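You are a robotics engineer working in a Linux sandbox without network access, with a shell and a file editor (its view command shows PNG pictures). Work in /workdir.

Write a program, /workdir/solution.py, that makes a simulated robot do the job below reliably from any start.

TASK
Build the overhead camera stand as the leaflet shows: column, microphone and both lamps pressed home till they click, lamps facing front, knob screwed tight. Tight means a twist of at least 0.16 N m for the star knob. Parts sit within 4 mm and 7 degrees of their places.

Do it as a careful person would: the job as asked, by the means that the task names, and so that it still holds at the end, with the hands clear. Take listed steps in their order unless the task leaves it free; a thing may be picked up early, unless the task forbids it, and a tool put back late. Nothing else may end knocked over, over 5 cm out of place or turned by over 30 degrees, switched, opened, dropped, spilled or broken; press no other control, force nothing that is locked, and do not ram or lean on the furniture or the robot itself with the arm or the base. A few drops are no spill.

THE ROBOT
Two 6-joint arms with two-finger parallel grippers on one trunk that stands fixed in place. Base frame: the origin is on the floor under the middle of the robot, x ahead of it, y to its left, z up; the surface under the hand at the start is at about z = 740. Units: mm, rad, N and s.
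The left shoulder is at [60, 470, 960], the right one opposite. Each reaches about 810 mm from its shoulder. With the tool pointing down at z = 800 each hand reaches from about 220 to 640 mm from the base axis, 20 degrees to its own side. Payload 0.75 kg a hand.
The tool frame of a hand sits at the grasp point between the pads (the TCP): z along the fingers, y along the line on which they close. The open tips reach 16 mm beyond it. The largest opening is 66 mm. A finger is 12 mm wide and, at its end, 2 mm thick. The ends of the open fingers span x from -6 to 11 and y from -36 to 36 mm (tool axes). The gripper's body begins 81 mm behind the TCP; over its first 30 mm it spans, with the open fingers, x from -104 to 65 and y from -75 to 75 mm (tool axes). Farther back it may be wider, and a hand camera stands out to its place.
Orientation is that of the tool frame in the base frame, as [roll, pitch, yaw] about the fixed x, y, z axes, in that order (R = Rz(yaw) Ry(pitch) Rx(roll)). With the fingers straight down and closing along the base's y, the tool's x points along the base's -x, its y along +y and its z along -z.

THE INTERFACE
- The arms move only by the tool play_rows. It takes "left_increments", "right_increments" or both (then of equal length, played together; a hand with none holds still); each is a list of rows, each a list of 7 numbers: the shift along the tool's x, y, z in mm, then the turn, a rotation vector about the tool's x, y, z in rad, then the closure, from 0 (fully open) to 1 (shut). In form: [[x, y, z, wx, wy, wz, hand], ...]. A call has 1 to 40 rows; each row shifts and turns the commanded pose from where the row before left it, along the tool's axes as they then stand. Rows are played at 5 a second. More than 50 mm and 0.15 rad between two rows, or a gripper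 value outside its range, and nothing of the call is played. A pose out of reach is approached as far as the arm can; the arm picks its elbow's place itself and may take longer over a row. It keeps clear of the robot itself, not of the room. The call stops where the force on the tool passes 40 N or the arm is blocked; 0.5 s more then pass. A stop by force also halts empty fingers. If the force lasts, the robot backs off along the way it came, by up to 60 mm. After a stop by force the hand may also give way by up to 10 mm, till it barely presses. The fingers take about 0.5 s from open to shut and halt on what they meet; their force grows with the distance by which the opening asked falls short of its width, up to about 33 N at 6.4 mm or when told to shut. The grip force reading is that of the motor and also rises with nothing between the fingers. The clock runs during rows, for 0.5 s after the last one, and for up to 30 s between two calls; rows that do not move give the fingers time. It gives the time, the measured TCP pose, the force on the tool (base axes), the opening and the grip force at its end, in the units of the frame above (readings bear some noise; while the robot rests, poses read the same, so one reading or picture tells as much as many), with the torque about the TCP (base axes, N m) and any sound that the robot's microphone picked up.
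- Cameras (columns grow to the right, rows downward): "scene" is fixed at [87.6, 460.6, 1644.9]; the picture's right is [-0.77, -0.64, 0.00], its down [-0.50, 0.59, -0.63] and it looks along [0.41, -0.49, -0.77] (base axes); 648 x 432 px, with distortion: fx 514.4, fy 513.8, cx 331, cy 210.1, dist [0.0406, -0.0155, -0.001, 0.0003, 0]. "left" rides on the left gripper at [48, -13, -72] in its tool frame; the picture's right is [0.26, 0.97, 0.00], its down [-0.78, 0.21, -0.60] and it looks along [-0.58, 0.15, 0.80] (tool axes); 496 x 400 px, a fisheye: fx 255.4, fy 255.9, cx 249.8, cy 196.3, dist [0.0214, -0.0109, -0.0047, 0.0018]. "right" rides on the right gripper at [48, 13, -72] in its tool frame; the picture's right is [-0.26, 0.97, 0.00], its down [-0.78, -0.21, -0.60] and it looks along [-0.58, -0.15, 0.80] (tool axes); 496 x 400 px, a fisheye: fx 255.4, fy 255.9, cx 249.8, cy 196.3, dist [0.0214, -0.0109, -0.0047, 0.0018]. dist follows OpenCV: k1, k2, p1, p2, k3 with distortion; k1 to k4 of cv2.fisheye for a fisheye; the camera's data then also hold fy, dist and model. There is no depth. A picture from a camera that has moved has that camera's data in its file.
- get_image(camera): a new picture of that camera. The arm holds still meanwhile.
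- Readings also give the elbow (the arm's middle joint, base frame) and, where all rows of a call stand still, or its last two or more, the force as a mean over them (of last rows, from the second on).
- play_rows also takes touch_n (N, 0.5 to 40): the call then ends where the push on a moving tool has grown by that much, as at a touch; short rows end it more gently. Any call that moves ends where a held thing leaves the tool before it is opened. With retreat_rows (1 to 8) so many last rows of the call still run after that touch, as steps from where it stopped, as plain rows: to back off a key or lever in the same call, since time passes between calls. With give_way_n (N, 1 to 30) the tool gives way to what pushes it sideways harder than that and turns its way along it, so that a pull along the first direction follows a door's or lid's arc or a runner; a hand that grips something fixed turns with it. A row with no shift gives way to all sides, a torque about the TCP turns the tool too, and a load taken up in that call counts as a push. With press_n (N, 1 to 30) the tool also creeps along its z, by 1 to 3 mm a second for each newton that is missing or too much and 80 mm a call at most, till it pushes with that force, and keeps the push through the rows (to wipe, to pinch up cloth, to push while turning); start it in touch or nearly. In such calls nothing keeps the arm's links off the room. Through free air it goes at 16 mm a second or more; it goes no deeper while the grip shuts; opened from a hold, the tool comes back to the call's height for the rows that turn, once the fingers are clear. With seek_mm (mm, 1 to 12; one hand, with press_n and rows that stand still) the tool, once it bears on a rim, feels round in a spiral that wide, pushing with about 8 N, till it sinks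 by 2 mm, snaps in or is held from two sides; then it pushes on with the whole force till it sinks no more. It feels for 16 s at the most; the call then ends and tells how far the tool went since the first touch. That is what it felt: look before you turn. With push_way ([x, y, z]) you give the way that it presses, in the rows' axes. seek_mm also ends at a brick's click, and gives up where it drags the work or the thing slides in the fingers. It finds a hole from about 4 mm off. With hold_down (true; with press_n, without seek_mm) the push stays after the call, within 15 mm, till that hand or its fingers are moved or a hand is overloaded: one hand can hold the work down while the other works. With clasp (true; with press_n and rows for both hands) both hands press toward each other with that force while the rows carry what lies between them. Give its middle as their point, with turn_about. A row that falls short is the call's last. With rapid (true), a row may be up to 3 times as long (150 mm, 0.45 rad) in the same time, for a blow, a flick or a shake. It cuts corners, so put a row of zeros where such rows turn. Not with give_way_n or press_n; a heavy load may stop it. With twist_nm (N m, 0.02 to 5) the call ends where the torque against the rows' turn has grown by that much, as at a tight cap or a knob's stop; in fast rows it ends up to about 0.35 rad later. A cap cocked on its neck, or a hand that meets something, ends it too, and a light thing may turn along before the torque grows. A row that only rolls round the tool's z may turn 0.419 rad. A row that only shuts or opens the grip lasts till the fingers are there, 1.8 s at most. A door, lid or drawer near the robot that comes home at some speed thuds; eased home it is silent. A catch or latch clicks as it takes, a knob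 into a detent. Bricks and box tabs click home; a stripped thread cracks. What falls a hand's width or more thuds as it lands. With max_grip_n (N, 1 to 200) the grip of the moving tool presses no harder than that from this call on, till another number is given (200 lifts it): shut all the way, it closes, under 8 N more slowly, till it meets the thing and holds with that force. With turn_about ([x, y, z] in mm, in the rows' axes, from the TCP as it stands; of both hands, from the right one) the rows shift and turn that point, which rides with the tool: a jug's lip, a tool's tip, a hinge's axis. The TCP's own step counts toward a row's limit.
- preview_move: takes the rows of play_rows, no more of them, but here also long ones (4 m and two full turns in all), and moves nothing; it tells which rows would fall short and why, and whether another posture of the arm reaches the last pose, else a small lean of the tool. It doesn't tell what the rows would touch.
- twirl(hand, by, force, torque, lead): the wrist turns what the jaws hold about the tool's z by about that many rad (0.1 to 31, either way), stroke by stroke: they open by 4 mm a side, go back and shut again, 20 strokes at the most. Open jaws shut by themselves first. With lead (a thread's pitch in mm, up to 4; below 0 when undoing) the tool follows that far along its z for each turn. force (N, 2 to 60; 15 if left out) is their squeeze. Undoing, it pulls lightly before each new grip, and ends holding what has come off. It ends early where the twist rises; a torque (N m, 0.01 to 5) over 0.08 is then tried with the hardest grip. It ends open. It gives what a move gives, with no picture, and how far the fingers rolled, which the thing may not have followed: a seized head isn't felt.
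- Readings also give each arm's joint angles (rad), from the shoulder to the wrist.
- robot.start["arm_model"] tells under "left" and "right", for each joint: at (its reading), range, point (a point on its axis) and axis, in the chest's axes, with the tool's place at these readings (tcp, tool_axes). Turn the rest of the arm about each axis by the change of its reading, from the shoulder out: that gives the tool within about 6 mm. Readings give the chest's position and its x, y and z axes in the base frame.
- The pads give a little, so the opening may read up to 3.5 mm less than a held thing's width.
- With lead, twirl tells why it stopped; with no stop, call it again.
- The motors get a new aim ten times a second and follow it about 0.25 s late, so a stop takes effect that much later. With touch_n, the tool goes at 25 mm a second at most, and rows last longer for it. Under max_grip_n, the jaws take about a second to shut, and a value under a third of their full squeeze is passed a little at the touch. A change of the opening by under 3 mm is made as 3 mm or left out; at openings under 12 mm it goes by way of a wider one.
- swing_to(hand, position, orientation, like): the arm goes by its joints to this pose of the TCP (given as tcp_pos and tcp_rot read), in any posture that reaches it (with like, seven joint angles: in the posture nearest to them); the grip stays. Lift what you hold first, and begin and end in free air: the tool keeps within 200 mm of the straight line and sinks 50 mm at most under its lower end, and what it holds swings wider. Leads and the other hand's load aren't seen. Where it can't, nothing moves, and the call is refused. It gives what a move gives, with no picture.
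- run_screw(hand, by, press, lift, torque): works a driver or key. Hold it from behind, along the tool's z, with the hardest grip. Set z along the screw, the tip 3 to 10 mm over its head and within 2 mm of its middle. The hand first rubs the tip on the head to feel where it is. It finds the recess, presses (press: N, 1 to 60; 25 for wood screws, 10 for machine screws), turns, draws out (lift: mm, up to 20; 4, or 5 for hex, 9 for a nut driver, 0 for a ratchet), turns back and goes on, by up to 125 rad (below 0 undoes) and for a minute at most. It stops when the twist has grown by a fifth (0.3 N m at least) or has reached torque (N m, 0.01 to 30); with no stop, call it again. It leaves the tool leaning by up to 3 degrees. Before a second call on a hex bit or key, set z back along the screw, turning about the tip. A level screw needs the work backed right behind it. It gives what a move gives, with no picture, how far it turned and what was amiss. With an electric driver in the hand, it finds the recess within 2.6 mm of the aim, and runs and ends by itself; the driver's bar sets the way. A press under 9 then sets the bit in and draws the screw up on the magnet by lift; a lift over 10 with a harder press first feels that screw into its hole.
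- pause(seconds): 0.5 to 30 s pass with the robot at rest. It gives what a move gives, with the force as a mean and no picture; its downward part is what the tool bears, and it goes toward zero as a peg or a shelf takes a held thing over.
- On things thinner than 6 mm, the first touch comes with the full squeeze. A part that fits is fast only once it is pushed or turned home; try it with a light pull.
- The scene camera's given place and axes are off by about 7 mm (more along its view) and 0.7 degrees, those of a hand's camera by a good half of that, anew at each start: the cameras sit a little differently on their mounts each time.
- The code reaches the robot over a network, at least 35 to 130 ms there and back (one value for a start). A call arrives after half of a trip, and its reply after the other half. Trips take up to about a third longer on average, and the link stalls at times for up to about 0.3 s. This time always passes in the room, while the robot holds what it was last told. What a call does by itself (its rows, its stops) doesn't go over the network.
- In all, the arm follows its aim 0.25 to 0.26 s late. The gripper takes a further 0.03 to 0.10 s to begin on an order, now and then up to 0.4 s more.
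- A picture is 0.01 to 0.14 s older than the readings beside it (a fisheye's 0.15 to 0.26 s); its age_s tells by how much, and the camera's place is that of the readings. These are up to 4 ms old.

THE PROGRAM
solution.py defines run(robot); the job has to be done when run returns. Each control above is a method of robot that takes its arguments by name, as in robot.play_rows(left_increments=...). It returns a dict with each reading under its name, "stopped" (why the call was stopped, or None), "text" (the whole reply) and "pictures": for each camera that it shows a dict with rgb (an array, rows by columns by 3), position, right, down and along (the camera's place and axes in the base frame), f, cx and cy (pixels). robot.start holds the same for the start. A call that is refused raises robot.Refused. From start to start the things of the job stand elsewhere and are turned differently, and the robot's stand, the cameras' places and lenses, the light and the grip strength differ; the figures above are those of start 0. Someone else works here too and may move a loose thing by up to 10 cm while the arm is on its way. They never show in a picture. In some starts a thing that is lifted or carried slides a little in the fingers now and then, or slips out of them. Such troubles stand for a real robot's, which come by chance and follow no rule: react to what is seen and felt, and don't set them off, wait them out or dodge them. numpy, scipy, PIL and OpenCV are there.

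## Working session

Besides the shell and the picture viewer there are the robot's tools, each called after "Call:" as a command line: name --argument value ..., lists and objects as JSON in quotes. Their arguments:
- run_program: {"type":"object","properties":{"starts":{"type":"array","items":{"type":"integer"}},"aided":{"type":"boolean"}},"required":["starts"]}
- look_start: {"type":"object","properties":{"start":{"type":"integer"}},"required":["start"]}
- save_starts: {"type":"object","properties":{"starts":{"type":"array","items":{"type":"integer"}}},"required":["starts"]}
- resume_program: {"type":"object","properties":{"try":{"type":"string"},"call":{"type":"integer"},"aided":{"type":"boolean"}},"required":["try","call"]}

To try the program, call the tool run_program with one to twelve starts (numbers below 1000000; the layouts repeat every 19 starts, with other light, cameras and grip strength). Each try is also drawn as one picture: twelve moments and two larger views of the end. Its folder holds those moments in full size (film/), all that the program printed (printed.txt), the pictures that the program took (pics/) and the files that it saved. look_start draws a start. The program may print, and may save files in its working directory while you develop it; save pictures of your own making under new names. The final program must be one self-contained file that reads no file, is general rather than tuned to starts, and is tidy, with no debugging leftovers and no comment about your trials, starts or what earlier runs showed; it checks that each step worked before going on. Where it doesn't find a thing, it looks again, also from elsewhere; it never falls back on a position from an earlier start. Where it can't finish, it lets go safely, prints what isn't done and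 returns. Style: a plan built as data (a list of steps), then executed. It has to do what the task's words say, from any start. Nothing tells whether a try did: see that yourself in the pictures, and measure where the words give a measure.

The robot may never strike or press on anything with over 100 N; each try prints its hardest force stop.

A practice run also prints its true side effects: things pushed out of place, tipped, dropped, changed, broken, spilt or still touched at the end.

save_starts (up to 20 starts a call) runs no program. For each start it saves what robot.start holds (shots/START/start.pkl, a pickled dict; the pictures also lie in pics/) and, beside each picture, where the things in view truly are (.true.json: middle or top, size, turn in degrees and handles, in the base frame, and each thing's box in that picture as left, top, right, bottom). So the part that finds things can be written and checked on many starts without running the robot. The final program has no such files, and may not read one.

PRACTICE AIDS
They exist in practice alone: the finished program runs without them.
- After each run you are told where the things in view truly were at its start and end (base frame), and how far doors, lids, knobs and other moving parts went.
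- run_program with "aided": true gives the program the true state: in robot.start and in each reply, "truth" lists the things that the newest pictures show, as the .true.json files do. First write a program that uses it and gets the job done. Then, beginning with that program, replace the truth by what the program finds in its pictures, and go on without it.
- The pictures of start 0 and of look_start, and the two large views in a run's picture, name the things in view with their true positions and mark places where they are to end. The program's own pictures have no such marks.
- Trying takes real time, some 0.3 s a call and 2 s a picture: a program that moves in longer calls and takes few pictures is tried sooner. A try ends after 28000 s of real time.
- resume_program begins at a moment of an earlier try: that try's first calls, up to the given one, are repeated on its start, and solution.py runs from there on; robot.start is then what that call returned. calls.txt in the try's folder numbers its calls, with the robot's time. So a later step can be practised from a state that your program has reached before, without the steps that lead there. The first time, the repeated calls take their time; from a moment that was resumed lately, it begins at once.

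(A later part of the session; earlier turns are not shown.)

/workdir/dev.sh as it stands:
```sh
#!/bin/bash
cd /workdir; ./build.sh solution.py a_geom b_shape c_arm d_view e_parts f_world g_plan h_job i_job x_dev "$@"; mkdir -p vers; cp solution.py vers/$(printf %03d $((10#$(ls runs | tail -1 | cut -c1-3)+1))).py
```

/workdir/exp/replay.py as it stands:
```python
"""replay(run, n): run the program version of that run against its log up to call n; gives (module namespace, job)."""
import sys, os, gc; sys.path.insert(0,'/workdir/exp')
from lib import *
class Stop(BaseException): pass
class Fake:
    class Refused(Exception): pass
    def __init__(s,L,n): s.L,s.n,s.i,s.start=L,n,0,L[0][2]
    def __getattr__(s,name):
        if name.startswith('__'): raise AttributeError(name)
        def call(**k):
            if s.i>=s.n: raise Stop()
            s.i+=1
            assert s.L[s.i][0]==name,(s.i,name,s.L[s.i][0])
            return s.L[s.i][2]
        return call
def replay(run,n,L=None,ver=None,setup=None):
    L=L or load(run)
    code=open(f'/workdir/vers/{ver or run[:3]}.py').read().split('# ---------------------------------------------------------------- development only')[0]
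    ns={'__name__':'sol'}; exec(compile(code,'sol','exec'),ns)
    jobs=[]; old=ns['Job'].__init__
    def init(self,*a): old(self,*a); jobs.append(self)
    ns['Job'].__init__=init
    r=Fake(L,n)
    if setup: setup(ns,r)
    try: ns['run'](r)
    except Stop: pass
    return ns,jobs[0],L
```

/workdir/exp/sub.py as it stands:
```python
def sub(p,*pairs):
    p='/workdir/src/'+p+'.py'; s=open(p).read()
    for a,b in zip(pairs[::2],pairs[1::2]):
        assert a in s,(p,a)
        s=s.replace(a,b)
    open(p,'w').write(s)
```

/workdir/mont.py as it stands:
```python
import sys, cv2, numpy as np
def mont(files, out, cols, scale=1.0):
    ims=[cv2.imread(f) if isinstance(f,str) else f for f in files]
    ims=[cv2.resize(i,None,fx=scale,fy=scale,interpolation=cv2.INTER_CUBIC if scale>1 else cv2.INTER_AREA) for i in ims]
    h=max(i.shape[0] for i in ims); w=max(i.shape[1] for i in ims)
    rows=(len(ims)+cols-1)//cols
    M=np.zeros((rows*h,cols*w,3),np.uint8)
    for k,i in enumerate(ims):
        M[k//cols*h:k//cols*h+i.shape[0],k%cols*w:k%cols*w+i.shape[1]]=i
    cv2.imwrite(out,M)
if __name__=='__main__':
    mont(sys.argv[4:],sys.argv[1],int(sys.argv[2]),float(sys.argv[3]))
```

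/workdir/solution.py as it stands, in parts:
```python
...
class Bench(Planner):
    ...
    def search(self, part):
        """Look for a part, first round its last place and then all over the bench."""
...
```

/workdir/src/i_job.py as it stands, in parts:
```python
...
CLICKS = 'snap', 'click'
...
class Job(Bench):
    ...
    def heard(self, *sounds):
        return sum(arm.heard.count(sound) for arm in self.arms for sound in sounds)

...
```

Call:
run_program --starts '[151,152,153,154,155,156,157,158,159,160,161,162]'

```text
start 151: the program ran to its end; ended at 1005 s after 504 calls; force stops 0; side effects: none; picture: runs/047_start151/film.png
truly, at the start (base frame, mm): camera stand base middle [524.0, 15.0, 766.0], turned -94.0 degrees; battery pack middle [394.0, -402.0, 751.0], turned -178.0 degrees; short spacer middle [625.0, 398.0, 751.0], turned 123.0 degrees; lamp bar middle [470.0, 280.0, 779.0], turned -90.0 degrees; long spacer middle [550.0, 280.0, 778.0], turned -90.0 degrees; camera boom middle [471.0, -140.0, 781.0], turned -90.0 degrees; counterweight middle [521.0, -308.0, 770.0], turned 122.0 degrees; small camera middle [390.0, -280.0, 766.0], turned -90.0 degrees; square column middle [550.0, 350.0, 824.0], turned -90.0 degrees; little lamp middle [390.0, 325.0, 776.0], turned -90.0 degrees; little lamp middle [390.0, 235.0, 776.0], turned -90.0 degrees; star knob middle [460.0, -220.0, 771.0], turned -90.0 degrees; microphone middle [470.0, -295.0, 781.0], turned -90.0 degrees; column parts board middle [465.0, 280.0, 753.0], turned -90.0 degrees; boom parts board middle [465.0, -220.0, 753.0], turned -90.0 degrees
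truly, at the end (base frame, mm): camera stand base middle [340.0, 41.0, 766.0], turned -93.0 degrees; battery pack middle [293.0, -4.0, 795.0], turned 87.0 degrees; short spacer middle [361.0, 40.0, 803.0], turned 87.0 degrees; lamp bar middle [361.0, 40.0, 827.0], turned -93.0 degrees; long spacer middle [361.0, 40.0, 860.0], turned 176.0 degrees; camera boom middle [331.0, 42.0, 895.0], turned -94.0 degrees; counterweight middle [420.0, 36.0, 904.0], turned 136.0 degrees; small camera middle [249.0, 47.0, 892.0], turned -94.0 degrees; little lamp middle [365.0, 118.0, 844.0], turned -93.0 degrees; little lamp middle [356.0, -38.0, 844.0], turned -93.0 degrees; star knob middle [360.0, 40.0, 920.0], turned -72.0 degrees; microphone middle [305.0, 43.0, 914.0], turned -47.0 degrees; column parts board middle [465.0, 280.0, 753.0], turned -90.0 degrees; boom parts board middle [465.0, -220.0, 753.0], turned -90.0 degrees
All is done.

start 152: the program ran to its end; ended at 964 s after 476 calls; force stops 0; side effects: none; picture: runs/047_start152/film.png
truly, at the start (base frame, mm): camera stand base middle [531.0, -23.0, 766.0], turned -69.0 degrees; battery pack middle [289.0, -289.0, 777.0], turned 160.0 degrees; short spacer middle [587.0, 181.0, 769.0], turned -86.0 degrees; lamp bar middle [502.0, 245.0, 779.0], turned -86.0 degrees; long spacer middle [582.0, 250.0, 778.0], turned -86.0 degrees; camera boom middle [471.0, -190.0, 781.0], turned -90.0 degrees; counterweight middle [569.0, -343.0, 770.0], turned 90.0 degrees; small camera middle [390.0, -330.0, 766.0], turned -90.0 degrees; square column middle [577.0, 320.0, 824.0], turned -86.0 degrees; little lamp middle [419.0, 284.0, 776.0], turned -86.0 degrees; little lamp middle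 [426.0, 194.0, 776.0], turned -86.0 degrees; star knob middle [460.0, -270.0, 771.0], turned -90.0 degrees; microphone middle [470.0, -345.0, 781.0], turned -90.0 degrees; boom parts board middle [465.0, -270.0, 753.0], turned -90.0 degrees; column parts board middle [497.0, 244.0, 753.0], turned -86.0 degrees
truly, at the end (base frame, mm): camera stand base middle [341.0, -38.0, 766.0], turned -91.0 degrees; battery pack middle [295.0, -85.0, 795.0], turned -91.0 degrees; short spacer middle [361.0, -37.0, 803.0], turned 179.0 degrees; lamp bar middle [361.0, -38.0, 827.0], turned -91.0 degrees; long spacer middle [361.0, -38.0, 860.0], turned -91.0 degrees; camera boom middle [332.0, -38.0, 895.0], turned -91.0 degrees; counterweight middle [421.0, -39.0, 904.0], turned 105.0 degrees; small camera middle [249.0, -37.0, 893.0], turned -90.0 degrees; square column middle [361.0, -38.0, 838.0], turned 179.0 degrees; little lamp middle [361.0, 40.0, 844.0], turned -90.0 degrees; little lamp middle [360.0, -116.0, 844.0], turned -90.0 degrees; star knob middle [361.0, -38.0, 920.0], turned -66.0 degrees; microphone middle [306.0, -37.0, 914.0], turned -45.0 degrees; boom parts board middle [465.0, -270.0, 753.0], turned -90.0 degrees; column parts board middle [497.0, 244.0, 753.0], turned -86.0 degrees
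All is done.

start 153: the program ran to its end; ended at 1066 s after 515 calls; force stops 0; side effects: none; picture: runs/047_start153/film.png
truly, at the start (base frame, mm): camera stand base middle [544.0, -27.0, 766.0], turned -80.0 degrees; battery pack middle [610.0, -341.0, 781.0], turned -91.0 degrees; short spacer middle [639.0, 212.0, 769.0], turned -84.0 degrees; lamp bar middle [552.0, 274.0, 779.0], turned -84.0 degrees; long spacer middle [632.0, 282.0, 778.0], turned -84.0 degrees; camera boom middle [533.0, -190.0, 781.0], turned -91.0 degrees; counterweight middle [359.0, -348.0, 752.0], turned -3.0 degrees; small camera middle [450.0, -328.0, 766.0], turned -91.0 degrees; square column middle [625.0, 351.0, 824.0], turned -84.0 degrees; little lamp middle [468.0, 310.0, 776.0], turned -84.0 degrees; little lamp middle [477.0, 221.0, 776.0], turned -84.0 degrees; star knob middle [521.0, -270.0, 771.0], turned -91.0 degrees; microphone middle [530.0, -345.0, 781.0], turned -91.0 degrees; boom parts board middle [526.0, -270.0, 753.0], turned -91.0 degrees; column parts board middle [547.0, 273.0, 753.0], turned -84.0 degrees
truly, at the end (base frame, mm): camera stand base middle [398.0, -49.0, 766.0], turned -91.0 degrees; battery pack middle [353.0, -96.0, 795.0], turned -92.0 degrees; short spacer middle [419.0, -50.0, 803.0], turned 179.0 degrees; lamp bar middle [419.0, -50.0, 827.0], turned -91.0 degrees; long spacer middle [419.0, -50.0, 860.0], turned 179.0 degrees; camera boom middle [390.0, -50.0, 895.0], turned -91.0 degrees; counterweight middle [478.0, -51.0, 904.0], turned 69.0 degrees; small camera middle [307.0, -48.0, 893.0], turned -90.0 degrees; square column middle [418.0, -50.0, 838.0], turned 179.0 degrees; little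 lamp middle [420.0, 28.0, 844.0], turned -90.0 degrees; little lamp middle [417.0, -127.0, 844.0], turned -91.0 degrees; star knob middle [418.0, -50.0, 920.0], turned -61.0 degrees; microphone middle [363.0, -49.0, 914.0], turned -47.0 degrees; boom parts board middle [526.0, -270.0, 753.0], turned -91.0 degrees; column parts board middle [547.0, 273.0, 753.0], turned -84.0 degrees
All is done.

start 154: the program ran to its end; ended at 1010 s after 485 calls; force stops 0; side effects: none; picture: runs/047_start154/film.png
truly, at the start (base frame, mm): camera stand base middle [441.0, -59.0, 766.0], turned -91.0 degrees; battery pack middle [380.0, -487.0, 777.0], turned 172.0 degrees; short spacer middle [549.0, 130.0, 769.0], turned -80.0 degrees; lamp bar middle [458.0, 185.0, 779.0], turned -80.0 degrees; long spacer middle [537.0, 199.0, 778.0], turned -80.0 degrees; camera boom middle [421.0, -240.0, 781.0], turned -90.0 degrees; counterweight middle [520.0, -481.0, 752.0], turned -69.0 degrees; small camera middle [340.0, -380.0, 766.0], turned -90.0 degrees; square column middle [525.0, 268.0, 824.0], turned -80.0 degrees; little lamp middle [371.0, 216.0, 776.0], turned -80.0 degrees; little lamp middle [387.0, 127.0, 776.0], turned -80.0 degrees; star knob middle [410.0, -320.0, 771.0], turned -90.0 degrees; microphone middle [420.0, -395.0, 781.0], turned -90.0 degrees; column parts board middle [453.0, 184.0, 753.0], turned -80.0 degrees; boom parts board middle [415.0, -320.0, 753.0], turned -90.0 degrees; leaflet middle [735.0, -357.0, 873.0], turned -78.0 degrees
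truly, at the end (base frame, mm): camera stand base middle [367.0, -68.0, 766.0], turned -92.0 degrees; battery pack middle [321.0, -114.0, 795.0], turned -92.0 degrees; short spacer middle [387.0, -68.0, 803.0], turned -92.0 degrees; lamp bar middle [387.0, -68.0, 827.0], turned -92.0 degrees; long spacer middle [387.0, -69.0, 860.0], turned -92.0 degrees; camera boom middle [358.0, -67.0, 895.0], turned -92.0 degrees; counterweight middle [447.0, -70.0, 905.0], turned -82.0 degrees; small camera middle [275.0, -66.0, 892.0], turned -92.0 degrees; square column middle [387.0, -68.0, 838.0], turned -92.0 degrees; little lamp middle [389.0, 10.0, 844.0], turned -90.0 degrees; little lamp middle [384.0, -146.0, 844.0], turned -92.0 degrees; star knob middle [387.0, -68.0, 920.0], turned -72.0 degrees; boom parts board middle [414.0, -320.0, 753.0], turned -90.0 degrees; blue drape middle [615.0, 513.0, 758.0], its own corners [[581.0, 526.0, 741.0], [516.0, 453.0, 759.0], [674.0, 501.0, 741.0], [635.0, 597.0, 741.0]], 28% lying open; column parts board middle [453.0, 184.0, 753.0], turned -80.0 degrees
Trouble: the boom slipped out
All is done.

start 155: the program ran to its end; ended at 926 s after 476 calls; force stops 0; side effects: none; picture: runs/047_start155/film.png
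truly, at the start (base frame, mm): camera stand base middle [503.0, 17.0, 766.0], turned -90.0 degrees; battery pack middle [528.0, -388.0, 777.0], turned 151.0 degrees; short spacer middle [550.0, 210.0, 769.0], turned -90.0 degrees; lamp bar middle [470.0, 280.0, 779.0], turned -90.0 degrees; long spacer middle [623.0, 417.0, 760.0], turned -61.0 degrees; camera boom middle [471.0, -140.0, 781.0], turned -90.0 degrees; counterweight middle [528.0, -293.0, 770.0], turned -63.0 degrees; small camera middle [390.0, -280.0, 766.0], turned -90.0 degrees; square column middle [550.0, 350.0, 824.0], turned -90.0 degrees; little lamp middle [390.0, 325.0, 776.0], turned -90.0 degrees; little lamp middle [390.0, 235.0, 776.0], turned -90.0 degrees; star knob middle [460.0, -220.0, 771.0], turned -90.0 degrees; microphone middle [470.0, -295.0, 781.0], turned -90.0 degrees; column parts board middle [465.0, 280.0, 753.0], turned -90.0 degrees; boom parts board middle [465.0, -220.0, 753.0], turned -90.0 degrees
truly, at the end (base frame, mm): camera stand base middle [351.0, 39.0, 766.0], turned -90.0 degrees; battery pack middle [306.0, -9.0, 795.0], turned -89.0 degrees; lamp bar middle [371.0, 39.0, 827.0], turned -92.0 degrees; long spacer middle [371.0, 39.0, 860.0], turned 178.0 degrees; camera boom middle [342.0, 40.0, 895.0], turned -92.0 degrees; counterweight middle [430.0, 37.0, 904.0], turned -25.0 degrees; small camera middle [259.0, 44.0, 893.0], turned -92.0 degrees; little lamp middle [373.0, 117.0, 844.0], turned -92.0 degrees; little lamp middle [368.0, -39.0, 844.0], turned -92.0 degrees; star knob middle [371.0, 39.0, 920.0], turned -70.0 degrees; microphone middle [316.0, 41.0, 914.0], turned -29.0 degrees; column parts board middle [465.0, 280.0, 753.0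], turned -90.0 degrees; boom parts board middle [465.0, -220.0, 753.0], turned -90.0 degrees; blue drape middle [664.0, 614.0, 758.0], its own corners [[631.0, 627.0, 741.0], [566.0, 553.0, 759.0], [724.0, 602.0, 741.0], [684.0, 697.0, 741.0]], 28% lying open
All is done.

start 156: the program ran to its end; ended at 987 s after 490 calls; force stops 0; side effects: none; picture: runs/047_start156/film.png
truly, at the start (base frame, mm): camera stand base middle [510.0, -80.0, 766.0], turned -83.0 degrees; battery pack middle [550.0, -390.0, 781.0], turned -90.0 degrees; short spacer middle [568.0, 126.0, 769.0], turned -83.0 degrees; lamp bar middle [481.0, 186.0, 779.0], turned -83.0 degrees; long spacer middle [560.0, 196.0, 778.0], turned -83.0 degrees; camera boom middle [471.0, -240.0, 781.0], turned -90.0 degrees; counterweight middle [514.0, -463.0, 760.0], turned 107.0 degrees; small camera middle [390.0, -380.0, 766.0], turned -90.0 degrees; square column middle [552.0, 265.0, 824.0], turned -83.0 degrees; little lamp middle [396.0, 222.0, 776.0], turned -83.0 degrees; little lamp middle [406.0, 132.0, 776.0], turned -83.0 degrees; star knob middle [460.0, -320.0, 771.0], turned -90.0 degrees; microphone middle [450.0, -364.0, 768.0], turned 173.0 degrees; boom parts board middle [465.0, -320.0, 753.0], turned -90.0 degrees; column parts board middle [476.0, 186.0, 753.0], turned -83.0 degrees; leaflet middle [775.0, -346.0, 873.0], turned -71.0 degrees
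truly, at the end (base frame, mm): camera stand base middle [345.0, -61.0, 766.0], turned -87.0 degrees; battery pack middle [302.0, -112.0, 795.0], turned -86.0 degrees; short spacer middle [365.0, -60.0, 803.0], turned -177.0 degrees; lamp bar middle [365.0, -60.0, 827.0], turned -87.0 degrees; long spacer middle [365.0, -60.0, 860.0], turned -176.0 degrees; camera boom middle [336.0, -61.0, 895.0], turned -87.0 degrees; counterweight middle [424.0, -58.0, 904.0], turned -141.0 degrees; small camera middle [253.0, -64.0, 893.0], turned -87.0 degrees; square column middle [365.0, -60.0, 838.0], turned -177.0 degrees; little lamp middle [361.0, 18.0, 844.0], turned -86.0 degrees; little lamp middle [369.0, -138.0, 844.0], turned -86.0 degrees; star knob middle [365.0, -60.0, 920.0], turned -50.0 degrees; microphone middle [310.0, -62.0, 914.0], turned 175.0 degrees; boom parts board middle [464.0, -320.0, 753.0], turned -90.0 degrees; blue drape middle [665.0, 513.0, 758.0], its own corners [[631.0, 526.0, 741.0], [566.0, 453.0, 759.0], [724.0, 501.0, 741.0], [685.0, 597.0, 741.0]], 28% lying open; column parts board middle [476.0, 186.0, 753.0], turned -83.0 degrees
All is done.

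start 157: the program ran to its end; ended at 1282 s after 594 calls; force stops 0; side effects: none; picture: runs/047_start157/film.png
truly, at the start (base frame, mm): camera stand base middle [479.0, -48.0, 766.0], turned -92.0 degrees; battery pack middle [513.0, -431.0, 777.0], turned 66.0 degrees; short spacer middle [548.0, 164.0, 769.0], turned -91.0 degrees; lamp bar middle [469.0, 235.0, 779.0], turned -91.0 degrees; long spacer middle [549.0, 234.0, 778.0], turned -91.0 degrees; camera boom middle [421.0, -190.0, 781.0], turned -90.0 degrees; counterweight middle [507.0, -317.0, 770.0], turned -178.0 degrees; small camera middle [340.0, -330.0, 766.0], turned -90.0 degrees; square column middle [550.0, 304.0, 824.0], turned -91.0 degrees; little lamp middle [389.0, 281.0, 776.0], turned -91.0 degrees; little lamp middle [388.0, 191.0, 776.0], turned -91.0 degrees; star knob middle [410.0, -270.0, 771.0], turned -90.0 degrees; microphone middle [435.0, -331.0, 768.0], turned -73.0 degrees; boom parts board middle [415.0, -270.0, 753.0], turned -90.0 degrees; column parts board middle [464.0, 235.0, 753.0], turned -91.0 degrees; leaflet middle [735.0, -283.0, 873.0], turned -82.0 degrees
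truly, at the end (base frame, mm): camera stand base middle [341.0, -37.0, 766.0], turned -89.0 degrees; battery pack middle [297.0, -85.0, 795.0], turned 91.0 degrees; short spacer middle [361.0, -36.0, 803.0], turned -178.0 degrees; lamp bar middle [361.0, -36.0, 827.0], turned -88.0 degrees; long spacer middle [361.0, -36.0, 860.0], turned -178.0 degrees; camera boom middle [332.0, -37.0, 895.0], turned -88.0 degrees; counterweight middle [421.0, -33.0, 904.0], turned -155.0 degrees; small camera middle [249.0, -40.0, 893.0], turned -87.0 degrees; square column middle [361.0, -36.0, 839.0], turned -178.0 degrees; little lamp middle [358.0, 42.0, 844.0], turned -87.0 degrees; little lamp middle [363.0, -114.0, 844.0], turned -88.0 degrees; star knob middle [485.0, -91.0, 758.0], turned -97.0 degrees; microphone middle [306.0, -38.0, 914.0], turned -154.0 degrees; boom parts board middle [414.0, -270.0, 753.0], turned -90.0 degrees; blue drape middle [615.0, 563.0, 758.0], its own corners [[581.0, 576.0, 741.0], [516.0, 503.0, 759.0], [674.0, 551.0, 741.0], [635.0, 647.0, 741.0]], 28% lying open; column parts board middle [464.0, 236.0, 753.0], turned -91.0 degrees
Trouble: the counterweight slipped out
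Trouble: the knob slipped out
Trouble: 'NoneType' object is not subscriptable
Trouble: 'NoneType' object is not subscriptable
Trouble: 'NoneType' object is not subscriptable
Trouble: 'NoneType' object is not subscriptable
Not done: unscrew the knob, press the column, fit the knob, tighten the knob

start 158: the program ran to its end; ended at 970 s after 479 calls; force stops 0; side effects: none; picture: runs/047_start158/film.png
truly, at the start (base frame, mm): camera stand base middle [523.0, -67.0, 766.0], turned -95.0 degrees; battery pack middle [481.0, -488.0, 777.0], turned -2.0 degrees; short spacer middle [563.0, 121.0, 769.0], turned -102.0 degrees; lamp bar middle [498.0, 206.0, 779.0], turned -102.0 degrees; long spacer middle [577.0, 190.0, 778.0], turned -102.0 degrees; camera boom middle [471.0, -240.0, 781.0], turned -90.0 degrees; counterweight middle [564.0, -473.0, 752.0], turned 131.0 degrees; small camera middle [390.0, -380.0, 766.0], turned -90.0 degrees; square column middle [591.0, 258.0, 824.0], turned -102.0 degrees; little lamp middle [429.0, 266.0, 776.0], turned -102.0 degrees; little lamp middle [411.0, 178.0, 776.0], turned -102.0 degrees; star knob middle [460.0, -320.0, 771.0], turned -90.0 degrees; microphone middle [483.0, -387.0, 768.0], turned 115.0 degrees; boom parts board middle [465.0, -320.0, 753.0], turned -90.0 degrees; column parts board middle [493.0, 207.0, 753.0], turned -102.0 degrees; leaflet middle [777.0, -312.0, 873.0], turned -90.0 degrees
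truly, at the end (base frame, mm): camera stand base middle [342.0, -43.0, 766.0], turned -88.0 degrees; battery pack middle [298.0, -92.0, 795.0], turned 91.0 degrees; short spacer middle [361.0, -42.0, 803.0], turned -178.0 degrees; lamp bar middle [362.0, -42.0, 827.0], turned -88.0 degrees; long spacer middle [362.0, -42.0, 860.0], turned -178.0 degrees; camera boom middle [333.0, -43.0, 895.0], turned -88.0 degrees; counterweight middle [421.0, -40.0, 905.0], turned -139.0 degrees; small camera middle [250.0, -46.0, 892.0], turned -88.0 degrees; square column middle [362.0, -42.0, 838.0], turned -178.0 degrees; little lamp middle [359.0, 36.0, 844.0], turned -87.0 degrees; little lamp middle [365.0, -119.0, 844.0], turned -88.0 degrees; star knob middle [362.0, -42.0, 920.0], turned -52.0 degrees; microphone middle [307.0, -44.0, 914.0], turned -161.0 degrees; boom parts board middle [464.0, -320.0, 753.0], turned -90.0 degrees; blue drape middle [665.0, 513.0, 758.0], its own corners [[631.0, 526.0, 741.0], [566.0, 453.0, 759.0], [724.0, 501.0, 741.0], [685.0, 597.0, 741.0]], 28% lying open; column parts board middle [493.0, 207.0, 753.0], turned -102.0 degrees
All is done.

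start 159: the program ran to its end; ended at 939 s after 457 calls; force stops 0; side effects: none; picture: runs/047_start159/film.png
truly, at the start (base frame, mm): camera stand base middle [470.0, -139.0, 766.0], turned -83.0 degrees; battery pack middle [500.0, -440.0, 781.0], turned -90.0 degrees; short spacer middle [536.0, 65.0, 769.0], turned -93.0 degrees; lamp bar middle [460.0, 139.0, 779.0], turned -93.0 degrees; long spacer middle [540.0, 135.0, 778.0], turned -93.0 degrees; camera boom middle [421.0, -290.0, 781.0], turned -90.0 degrees; counterweight middle [484.0, -528.0, 757.0], turned 159.0 degrees; small camera middle [340.0, -430.0, 766.0], turned -90.0 degrees; square column middle [543.0, 205.0, 824.0], turned -93.0 degrees; little lamp middle [382.0, 187.0, 776.0], turned -93.0 degrees; little lamp middle [378.0, 97.0, 776.0], turned -93.0 degrees; star knob middle [410.0, -370.0, 771.0], turned -90.0 degrees; microphone middle [419.0, -417.0, 768.0], turned -27.0 degrees; boom parts board middle [415.0, -370.0, 753.0], turned -90.0 degrees; column parts board middle [455.0, 139.0, 753.0], turned -93.0 degrees; leaflet middle [736.0, -398.0, 873.0], turned -70.0 degrees
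truly, at the end (base frame, mm): camera stand base middle [313.0, -111.0, 766.0], turned -82.0 degrees; battery pack middle [275.0, -165.0, 795.0], turned -81.0 degrees; short spacer middle [333.0, -109.0, 803.0], turned -172.0 degrees; lamp bar middle [333.0, -108.0, 827.0], turned -83.0 degrees; long spacer middle [333.0, -109.0, 860.0], turned -172.0 degrees; camera boom middle [304.0, -113.0, 895.0], turned -82.0 degrees; counterweight middle [392.0, -101.0, 905.0], turned 2.0 degrees; small camera middle [222.0, -125.0, 892.0], turned -82.0 degrees; square column middle [333.0, -109.0, 838.0], turned -172.0 degrees; little lamp middle [323.0, -31.0, 844.0], turned -84.0 degrees; little lamp middle [343.0, -186.0, 844.0], turned -83.0 degrees; star knob middle [333.0, -109.0, 920.0], turned -47.0 degrees; microphone middle [278.0, -117.0, 914.0], turned -99.0 degrees; boom parts board middle [414.0, -370.0, 753.0], turned -90.0 degrees; blue drape middle [615.0, 463.0, 758.0], its own corners [[581.0, 476.0, 741.0], [516.0, 403.0, 759.0], [674.0, 451.0, 741.0], [635.0, 547.0, 741.0]], 28% lying open
All is done.

start 160: the program ran to its end; ended at 896 s after 460 calls; force stops 0; side effects: none; picture: runs/047_start160/film.png
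truly, at the start (base frame, mm): camera stand base middle [476.0, 24.0, 766.0], turned -101.0 degrees; battery pack middle [500.0, -290.0, 781.0], turned -90.0 degrees; lamp bar middle [461.0, 277.0, 779.0], turned -87.0 degrees; long spacer middle [541.0, 280.0, 778.0], turned -87.0 degrees; camera boom middle [421.0, -140.0, 781.0], turned -90.0 degrees; counterweight middle [358.0, -371.0, 757.0], turned 180.0 degrees; small camera middle [340.0, -280.0, 766.0], turned -90.0 degrees; square column middle [538.0, 350.0, 824.0], turned -87.0 degrees; little lamp middle [379.0, 318.0, 776.0], turned -87.0 degrees; little lamp middle [383.0, 228.0, 776.0], turned -87.0 degrees; star knob middle [410.0, -220.0, 771.0], turned -90.0 degrees; microphone middle [406.0, -283.0, 768.0], turned -139.0 degrees; boom parts board middle [415.0, -220.0, 753.0], turned -90.0 degrees; column parts board middle [456.0, 276.0, 753.0], turned -87.0 degrees; leaflet middle [744.0, -194.0, 873.0], turned -98.0 degrees
truly, at the end (base frame, mm): camera stand base middle [348.0, 43.0, 766.0], turned -97.0 degrees; battery pack middle [297.0, 1.0, 795.0], turned -97.0 degrees; lamp bar middle [368.0, 41.0, 827.0], turned -98.0 degrees; long spacer middle [368.0, 41.0, 860.0], turned -98.0 degrees; camera boom middle [339.0, 44.0, 895.0], turned -98.0 degrees; counterweight middle [426.0, 32.0, 905.0], turned -25.0 degrees; small camera middle [256.0, 54.0, 893.0], turned -98.0 degrees; little lamp middle [378.0, 118.0, 844.0], turned -98.0 degrees; little lamp middle [358.0, -37.0, 844.0], turned -96.0 degrees; star knob middle [368.0, 40.0, 920.0], turned -91.0 degrees; microphone middle [313.0, 47.0, 914.0], turned -123.0 degrees; column parts board middle [456.0, 276.0, 753.0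], turned -87.0 degrees; boom parts board middle [415.0, -220.0, 753.0], turned -90.0 degrees; blue drape middle [615.0, 613.0, 758.0], its own corners [[581.0, 626.0, 741.0], [516.0, 553.0, 759.0], [674.0, 601.0, 741.0], [635.0, 697.0, 741.0]], 28% lying open
All is done.

start 161: the program ran to its end; ended at 914 s after 457 calls; force stops 0; side effects: none; picture: runs/047_start161/film.png
truly, at the start (base frame, mm): camera stand base middle [443.0, -30.0, 766.0], turned -106.0 degrees; battery pack middle [500.0, -340.0, 781.0], turned -90.0 degrees; short spacer middle [532.0, 185.0, 769.0], turned -81.0 degrees; lamp bar middle [441.0, 241.0, 779.0], turned -81.0 degrees; long spacer middle [520.0, 254.0, 778.0], turned -81.0 degrees; camera boom middle [421.0, -190.0, 781.0], turned -90.0 degrees; counterweight middle [319.0, -412.0, 760.0], turned -55.0 degrees; small camera middle [340.0, -330.0, 766.0], turned -90.0 degrees; square column middle [509.0, 323.0, 824.0], turned -81.0 degrees; little lamp middle [355.0, 273.0, 776.0], turned -81.0 degrees; little lamp middle [370.0, 184.0, 776.0], turned -81.0 degrees; star knob middle [410.0, -270.0, 771.0], turned -90.0 degrees; microphone middle [436.0, -327.0, 768.0], turned -159.0 degrees; boom parts board middle [415.0, -270.0, 753.0], turned -90.0 degrees; column parts board middle [436.0, 240.0, 753.0], turned -81.0 degrees; leaflet middle [691.0, -227.0, 873.0], turned -90.0 degrees
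truly, at the end (base frame, mm): camera stand base middle [351.0, -23.0, 766.0], turned -99.0 degrees; battery pack middle [299.0, -62.0, 795.0], turned -99.0 degrees; lamp bar middle [371.0, -25.0, 827.0], turned -99.0 degrees; long spacer middle [371.0, -26.0, 860.0], turned -99.0 degrees; camera boom middle [342.0, -21.0, 895.0], turned -99.0 degrees; counterweight middle [429.0, -35.0, 905.0], turned 43.0 degrees; small camera middle [260.0, -7.0, 892.0], turned -99.0 degrees; square column middle [371.0, -26.0, 838.0], turned -99.0 degrees; little lamp middle [383.0, 52.0, 844.0], turned -99.0 degrees; little lamp middle [359.0, -102.0, 844.0], turned -99.0 degrees; star knob middle [371.0, -26.0, 920.0], turned -77.0 degrees; microphone middle [316.0, -17.0, 914.0], turned -119.0 degrees; boom parts board middle [415.0, -270.0, 753.0], turned -90.0 degrees; column parts board middle [436.0, 240.0, 753.0], turned -80.0 degrees; blue drape middle [614.0, 564.0, 758.0], its own corners [[581.0, 577.0, 741.0], [516.0, 503.0, 759.0], [674.0, 552.0, 741.0], [634.0, 647.0, 741.0]], 28% lying open
All is done.

start 162: the program ran to its end; ended at 949 s after 467 calls; force stops 0; side effects: none; picture: runs/047_start162/film.png
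truly, at the start (base frame, mm): camera stand base middle [548.0, -14.0, 766.0], turned -107.0 degrees; battery pack middle [620.0, -436.0, 777.0], turned 171.0 degrees; short spacer middle [647.0, 209.0, 769.0], turned -92.0 degrees; lamp bar middle [570.0, 282.0, 779.0], turned -92.0 degrees; long spacer middle [650.0, 279.0, 778.0], turned -92.0 degrees; camera boom middle [509.0, -190.0, 781.0], turned -90.0 degrees; counterweight middle [342.0, -376.0, 757.0], turned 88.0 degrees; small camera middle [427.0, -329.0, 766.0], turned -90.0 degrees; square column middle [653.0, 349.0, 824.0], turned -92.0 degrees; little lamp middle [492.0, 330.0, 776.0], turned -92.0 degrees; little lamp middle [488.0, 240.0, 776.0], turned -92.0 degrees; star knob middle [497.0, -270.0, 771.0], turned -90.0 degrees; microphone middle [515.0, -333.0, 768.0], turned 163.0 degrees; boom parts board middle [502.0, -270.0, 753.0], turned -90.0 degrees
truly, at the end (base frame, mm): camera stand base middle [372.0, 40.0, 766.0], turned -91.0 degrees; battery pack middle [326.0, -7.0, 795.0], turned -91.0 degrees; lamp bar middle [393.0, 39.0, 827.0], turned -91.0 degrees; long spacer middle [393.0, 39.0, 860.0], turned 178.0 degrees; camera boom middle [363.0, 40.0, 895.0], turned -92.0 degrees; counterweight middle [452.0, 37.0, 904.0], turned -93.0 degrees; small camera middle [280.0, 44.0, 892.0], turned -92.0 degrees; little lamp middle [394.0, 117.0, 844.0], turned -90.0 degrees; little lamp middle [391.0, -39.0, 844.0], turned -90.0 degrees; star knob middle [392.0, 39.0, 920.0], turned -71.0 degrees; microphone middle [337.0, 41.0, 914.0], turned -58.0 degrees; boom parts board middle [503.0, -269.0, 753.0], turned -90.0 degrees; column parts board middle [565.0, 282.0, 753.0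], turned -92.0 degrees
All is done.
```

```bash
cd /workdir; cd runs/047_start157; awk '{print $4}' calls.txt | sort | uniq -c; grep -v "play_rows$\|get_image$\|swing_to$" calls.txt | head; ls film; ls pics | sed -n '1,400p' | grep png | tail -45 | tr '\n' ' '; sed -n '380,600p' calls.txt | awk '{printf "%s:%d%s ", $1,$2,substr($4,1,1)}'; cat ../../exp/mkstate.py
```

```text
    137 get_image
    451 play_rows
      6 swing_to
00_0s.png
01_44s.png
02_87s.png
03_130s.png
04_197s.png
05_284s.png
06_412s.png
07_591s.png
08_813s.png
09_957s.png
10_1124s.png
11_1282s.png
393_right.png 418_right.png 421_right.png 437_right.png 438_right.png 441_right.png 444_right.png 448_right.png 454_right.png 457_right.png 459_right.png 462_right.png 464_right.png 468_right.png 472_right.png 474_right.png 476_right.png 480_right.png 485_right.png 487_right.png 490_right.png 495_right.png 498_right.png 500_right.png 503_right.png 508_right.png 510_right.png 518_right.png 521_right.png 524_right.png 528_right.png 530_right.png 532_right.png 536_right.png 540_right.png 545_right.png 547_right.png 573_right.png 575_right.png 601_right.png 603_right.png 630_right.png 633_right.png 636_right.png 639_right.png 380:819p 381:821p 382:822p 383:823p 384:824p 385:825p 386:827p 387:829p 388:830p 389:830g 390:831g 391:833s 392:841p 393:841g 394:844p 395:845p 396:845g 397:847p 398:849p 399:851p 400:851g 401:853p 402:854s 403:860p 404:861p 405:861g 406:870p 407:871p 408:871g 409:883p 410:883g 411:892p 412:896p 413:896g 414:905p 415:905g 416:907p 417:909p 418:909g 419:911p 420:912p 421:915p 422:915g 423:923p 424:923g 425:925p 426:925g 427:928p 428:929p 429:930p 430:930g 431:932p 432:933p 433:935p 434:937p 435:937g 436:947p 437:947g 438:949p 439:951p 440:951g 441:953p 442:955p 443:957p 444:957g 445:967p 446:971p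 447:971g 448:973p 449:973g 450:976p 451:977p 452:977g 453:978p 454:980p 455:982p 456:983p 457:983g 458:991p 459:991g 460:993p 461:996p 462:998p 463:999p 464:1002p 465:1004p 466:1005p 467:1005g 468:1013p 469:1013g 470:1015p 471:1017p 472:1017g 473:1019p 474:1021p 475:1023p 476:1023g 477:1033p 478:1033g 479:1035p 480:1035g 481:1038p 482:1039p 483:1040p 484:1040g 485:1043p 486:1048p 487:1049p 488:1049g 489:1051p 490:1053p 491:1055p 492:1056p 493:1057g 494:1062p 495:1062g 496:1065p 497:1067p 498:1068p 499:1070p 500:1072p 501:1075p 502:1077p 503:1078p 504:1081p 505:1082p 506:1086p 507:1087p 508:1088p 509:1091p 510:1093p 511:1097p 512:1098p 513:1099p 514:1102p 515:1103p 516:1107p 517:1109p 518:1111p 519:1112p 520:1112g 521:1121p 522:1121g 523:1123p 524:1126p 525:1127p 526:1129p 527:1130p 528:1134p 529:1135p 530:1136p 531:1139p 532:1141p 533:1144p 534:1146p 535:1147p 536:1150p 537:1151p 538:1155p 539:1156p 540:1157p 541:1160p 542:1162p 543:1166p 544:1167p 545:1169p 546:1170p 547:1170g 548:1179p 549:1179g 550:1181p 551:1183p 552:1185p 553:1186p 554:1187p 555:1189p 556:1193p 557:1194p 558:1195p 559:1198p 560:1199p 561:1203p 562:1204p 563:1205p 564:1208p 565:1210p 566:1214p 567:1215p 568:1216p 569:1219p 570:1220p 571:1224p 572:1225p 573:1227p 574:1229p 575:1229g 576:1239p 577:1242p 578:1242g 579:1246p 580:1246g 581:1248p 582:1250p 583:1250g 584:1252p 585:1254p 586:1256p 587:1266p 588:1267p 589:1268p 590:1270p 591:1271p 592:1273p 593:1273s 594:1282p """mkstate.py RUN CALL -> src/y_state.py (state of the job at that call, for resume_program)"""
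import sys,os,base64,zlib; sys.path.insert(0,'/workdir/exp')
from replay import *
run,n=sys.argv[1],int(sys.argv[2])
f=f'/workdir/runs/{run}/state{n:04d}.pk'
if os.path.exists(f): st=pickle.load(open(f,'rb'))
else:
    ns,job,L=replay(run,n)
    ns['ROBOT']=None
    code=open('/workdir/src/x_dev.py').read(); exec(code[code.index('def dump_state'):code.index('def load_state')],ns)
    st=ns['dump_state'](job,L[0][2])
open('/workdir/src/y_state.py','w').write('\nSTATE = '+repr(base64.b64encode(zlib.compress(pickle.dumps(st))).decode())+'\n')
print('state of',run,n,len(pickle.dumps(st)))
```

View /workdir/runs/047_start157/film.png

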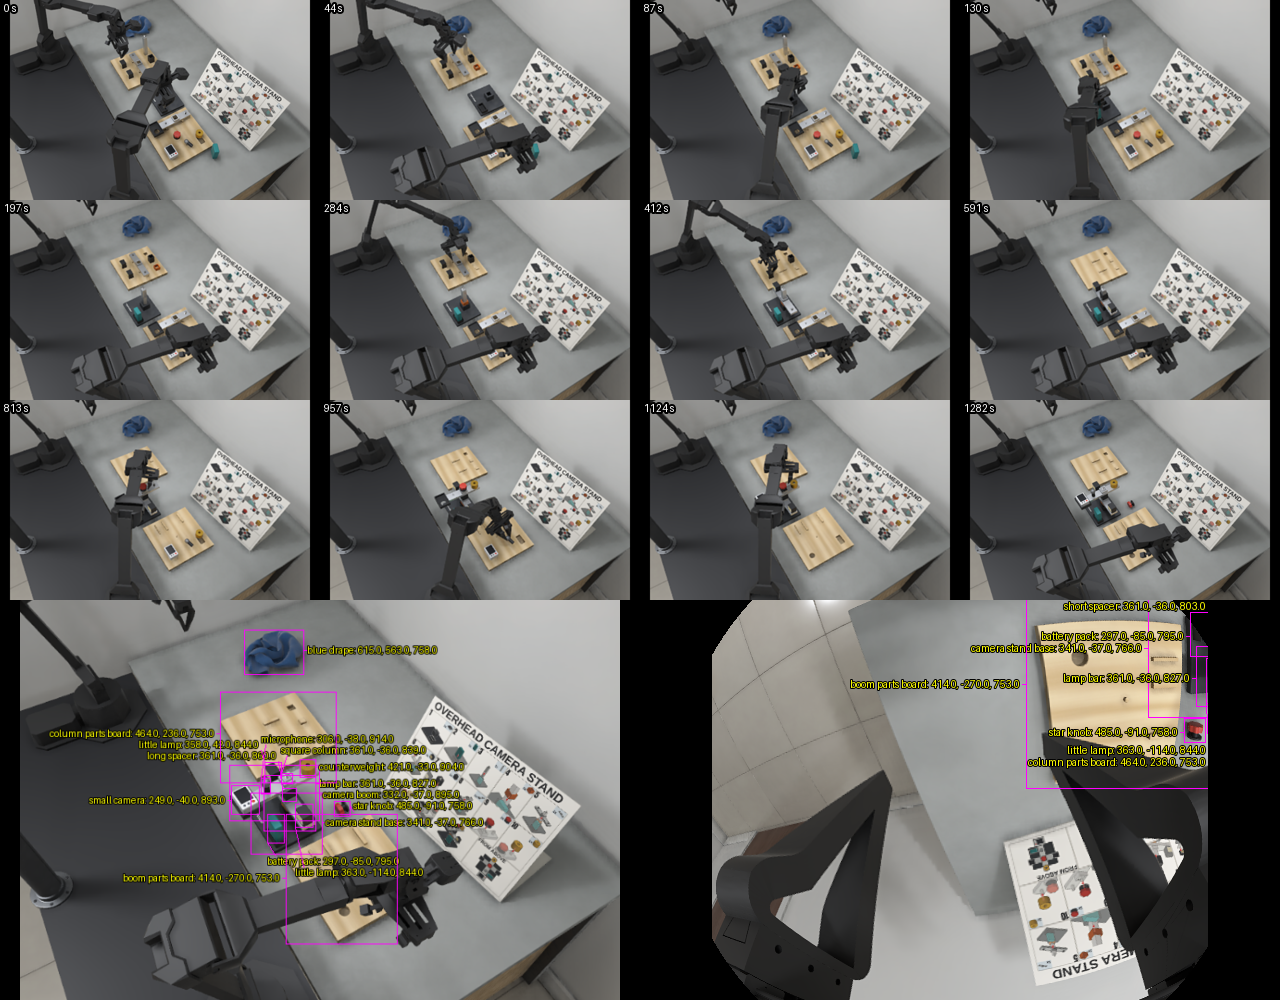

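View /workdir/runs/047_start154/film.png

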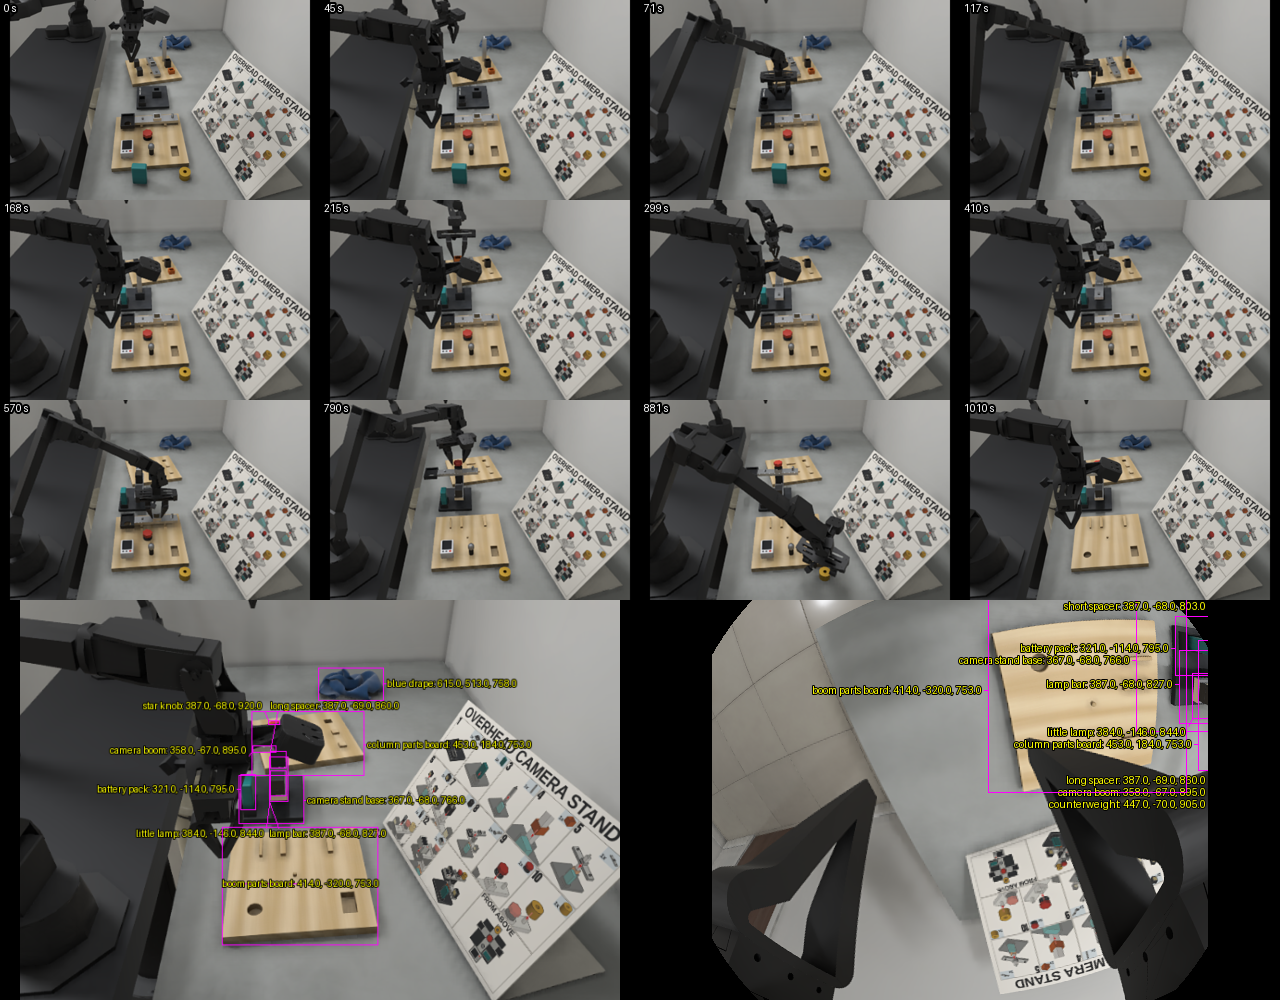

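```bash
cd /workdir/exp; cat > /tmp/e.py <<'EOF'
from sub import sub
sub('i_job', """        self.clicks = self.heard(*CLICKS)
        for _ in range(3 if knob.seated else 0):
""", """        self.clicks = self.heard(*CLICKS)
        if not knob.known:
            self.search(knob)
        for _ in range(3 if knob.seated else 0):
""")
EOF
cat sub.py; PYTHONPATH=$PYTHONPATH:. python3 /tmp/e.py; cd ..; grep -n -A6 "def do_unscrew" src/i_job.py; ./dev.sh; ls runs/047_start154/pics | grep png | tail -8; f=$(ls runs/047_start154/pics/*right.png | tail -4); python3 mont.py tmp/m.png 2 1.0 $f
```

```text
def sub(p,*pairs):
    p='/workdir/src/'+p+'.py'; s=open(p).read()
    for a,b in zip(pairs[::2],pairs[1::2]):
        assert a in s,(p,a)
        s=s.replace(a,b)
    open(p,'w').write(s)
296:    def do_unscrew(self, knob):
297-        """Spin the knob off its stud and lay it on the table."""
298-        seat, column = SEATS['knob'], self.parts['column']
299-        self.clicks = self.heard(*CLICKS)
300-        if not knob.known:
301-            self.search(knob)
302-        for _ in range(3 if knob.seated else 0):
2714 solution.py
513_right.png
515_right.png
518_right.png
522_right.png
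525_right.png
527_right.png
530_right.png
535_right.png
```

View /workdir/tmp/m.png

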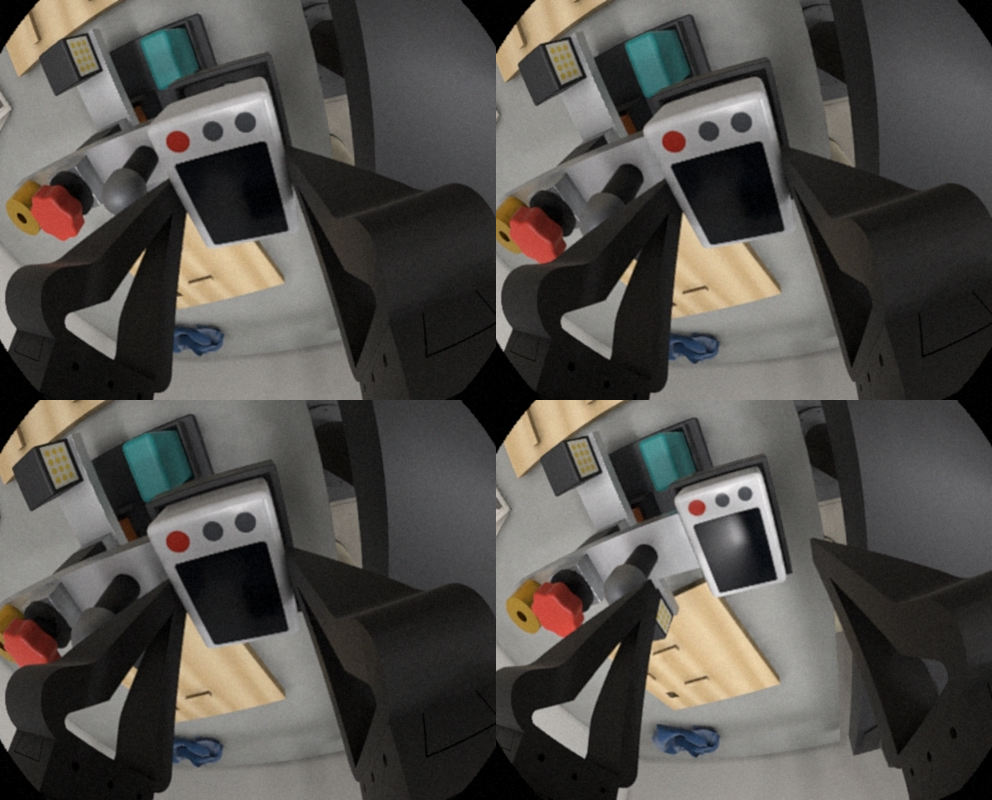

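Call:
run_program --starts '[157]' --aided true

```text
start 157: the program ran to its end; ended at 1028 s after 490 calls; force stops 0; side effects: none; picture: runs/048_start157/film.png
truly, at the start (base frame, mm): camera stand base middle [479.0, -48.0, 766.0], turned -92.0 degrees; battery pack middle [513.0, -431.0, 777.0], turned 66.0 degrees; short spacer middle [548.0, 164.0, 769.0], turned -91.0 degrees; lamp bar middle [469.0, 235.0, 779.0], turned -91.0 degrees; long spacer middle [549.0, 234.0, 778.0], turned -91.0 degrees; camera boom middle [421.0, -190.0, 781.0], turned -90.0 degrees; counterweight middle [507.0, -317.0, 770.0], turned -178.0 degrees; small camera middle [340.0, -330.0, 766.0], turned -90.0 degrees; square column middle [550.0, 304.0, 824.0], turned -91.0 degrees; little lamp middle [389.0, 281.0, 776.0], turned -91.0 degrees; little lamp middle [388.0, 191.0, 776.0], turned -91.0 degrees; star knob middle [410.0, -270.0, 771.0], turned -90.0 degrees; microphone middle [435.0, -331.0, 768.0], turned -73.0 degrees; boom parts board middle [415.0, -270.0, 753.0], turned -90.0 degrees; column parts board middle [464.0, 235.0, 753.0], turned -91.0 degrees; leaflet middle [735.0, -283.0, 873.0], turned -82.0 degrees
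truly, at the end (base frame, mm): camera stand base middle [332.0, -33.0, 766.0], turned -89.0 degrees; battery pack middle [288.0, -82.0, 795.0], turned 92.0 degrees; short spacer middle [352.0, -33.0, 803.0], turned -180.0 degrees; lamp bar middle [352.0, -33.0, 827.0], turned -90.0 degrees; long spacer middle [353.0, -33.0, 860.0], turned -180.0 degrees; camera boom middle [323.0, -33.0, 895.0], turned -90.0 degrees; counterweight middle [412.0, -33.0, 905.0], turned -163.0 degrees; small camera middle [240.0, -33.0, 892.0], turned -90.0 degrees; little lamp middle [352.0, 45.0, 844.0], turned -90.0 degrees; little lamp middle [352.0, -111.0, 844.0], turned -90.0 degrees; star knob middle [352.0, -33.0, 920.0], turned -53.0 degrees; microphone middle [297.0, -33.0, 914.0], turned -55.0 degrees; boom parts board middle [414.0, -271.0, 753.0], turned -90.0 degrees; blue drape middle [615.0, 563.0, 758.0], its own corners [[581.0, 576.0, 741.0], [516.0, 503.0, 759.0], [674.0, 551.0, 741.0], [635.0, 647.0, 741.0]], 28% lying open; column parts board middle [463.0, 236.0, 753.0], turned -91.0 degrees
All is done.
```

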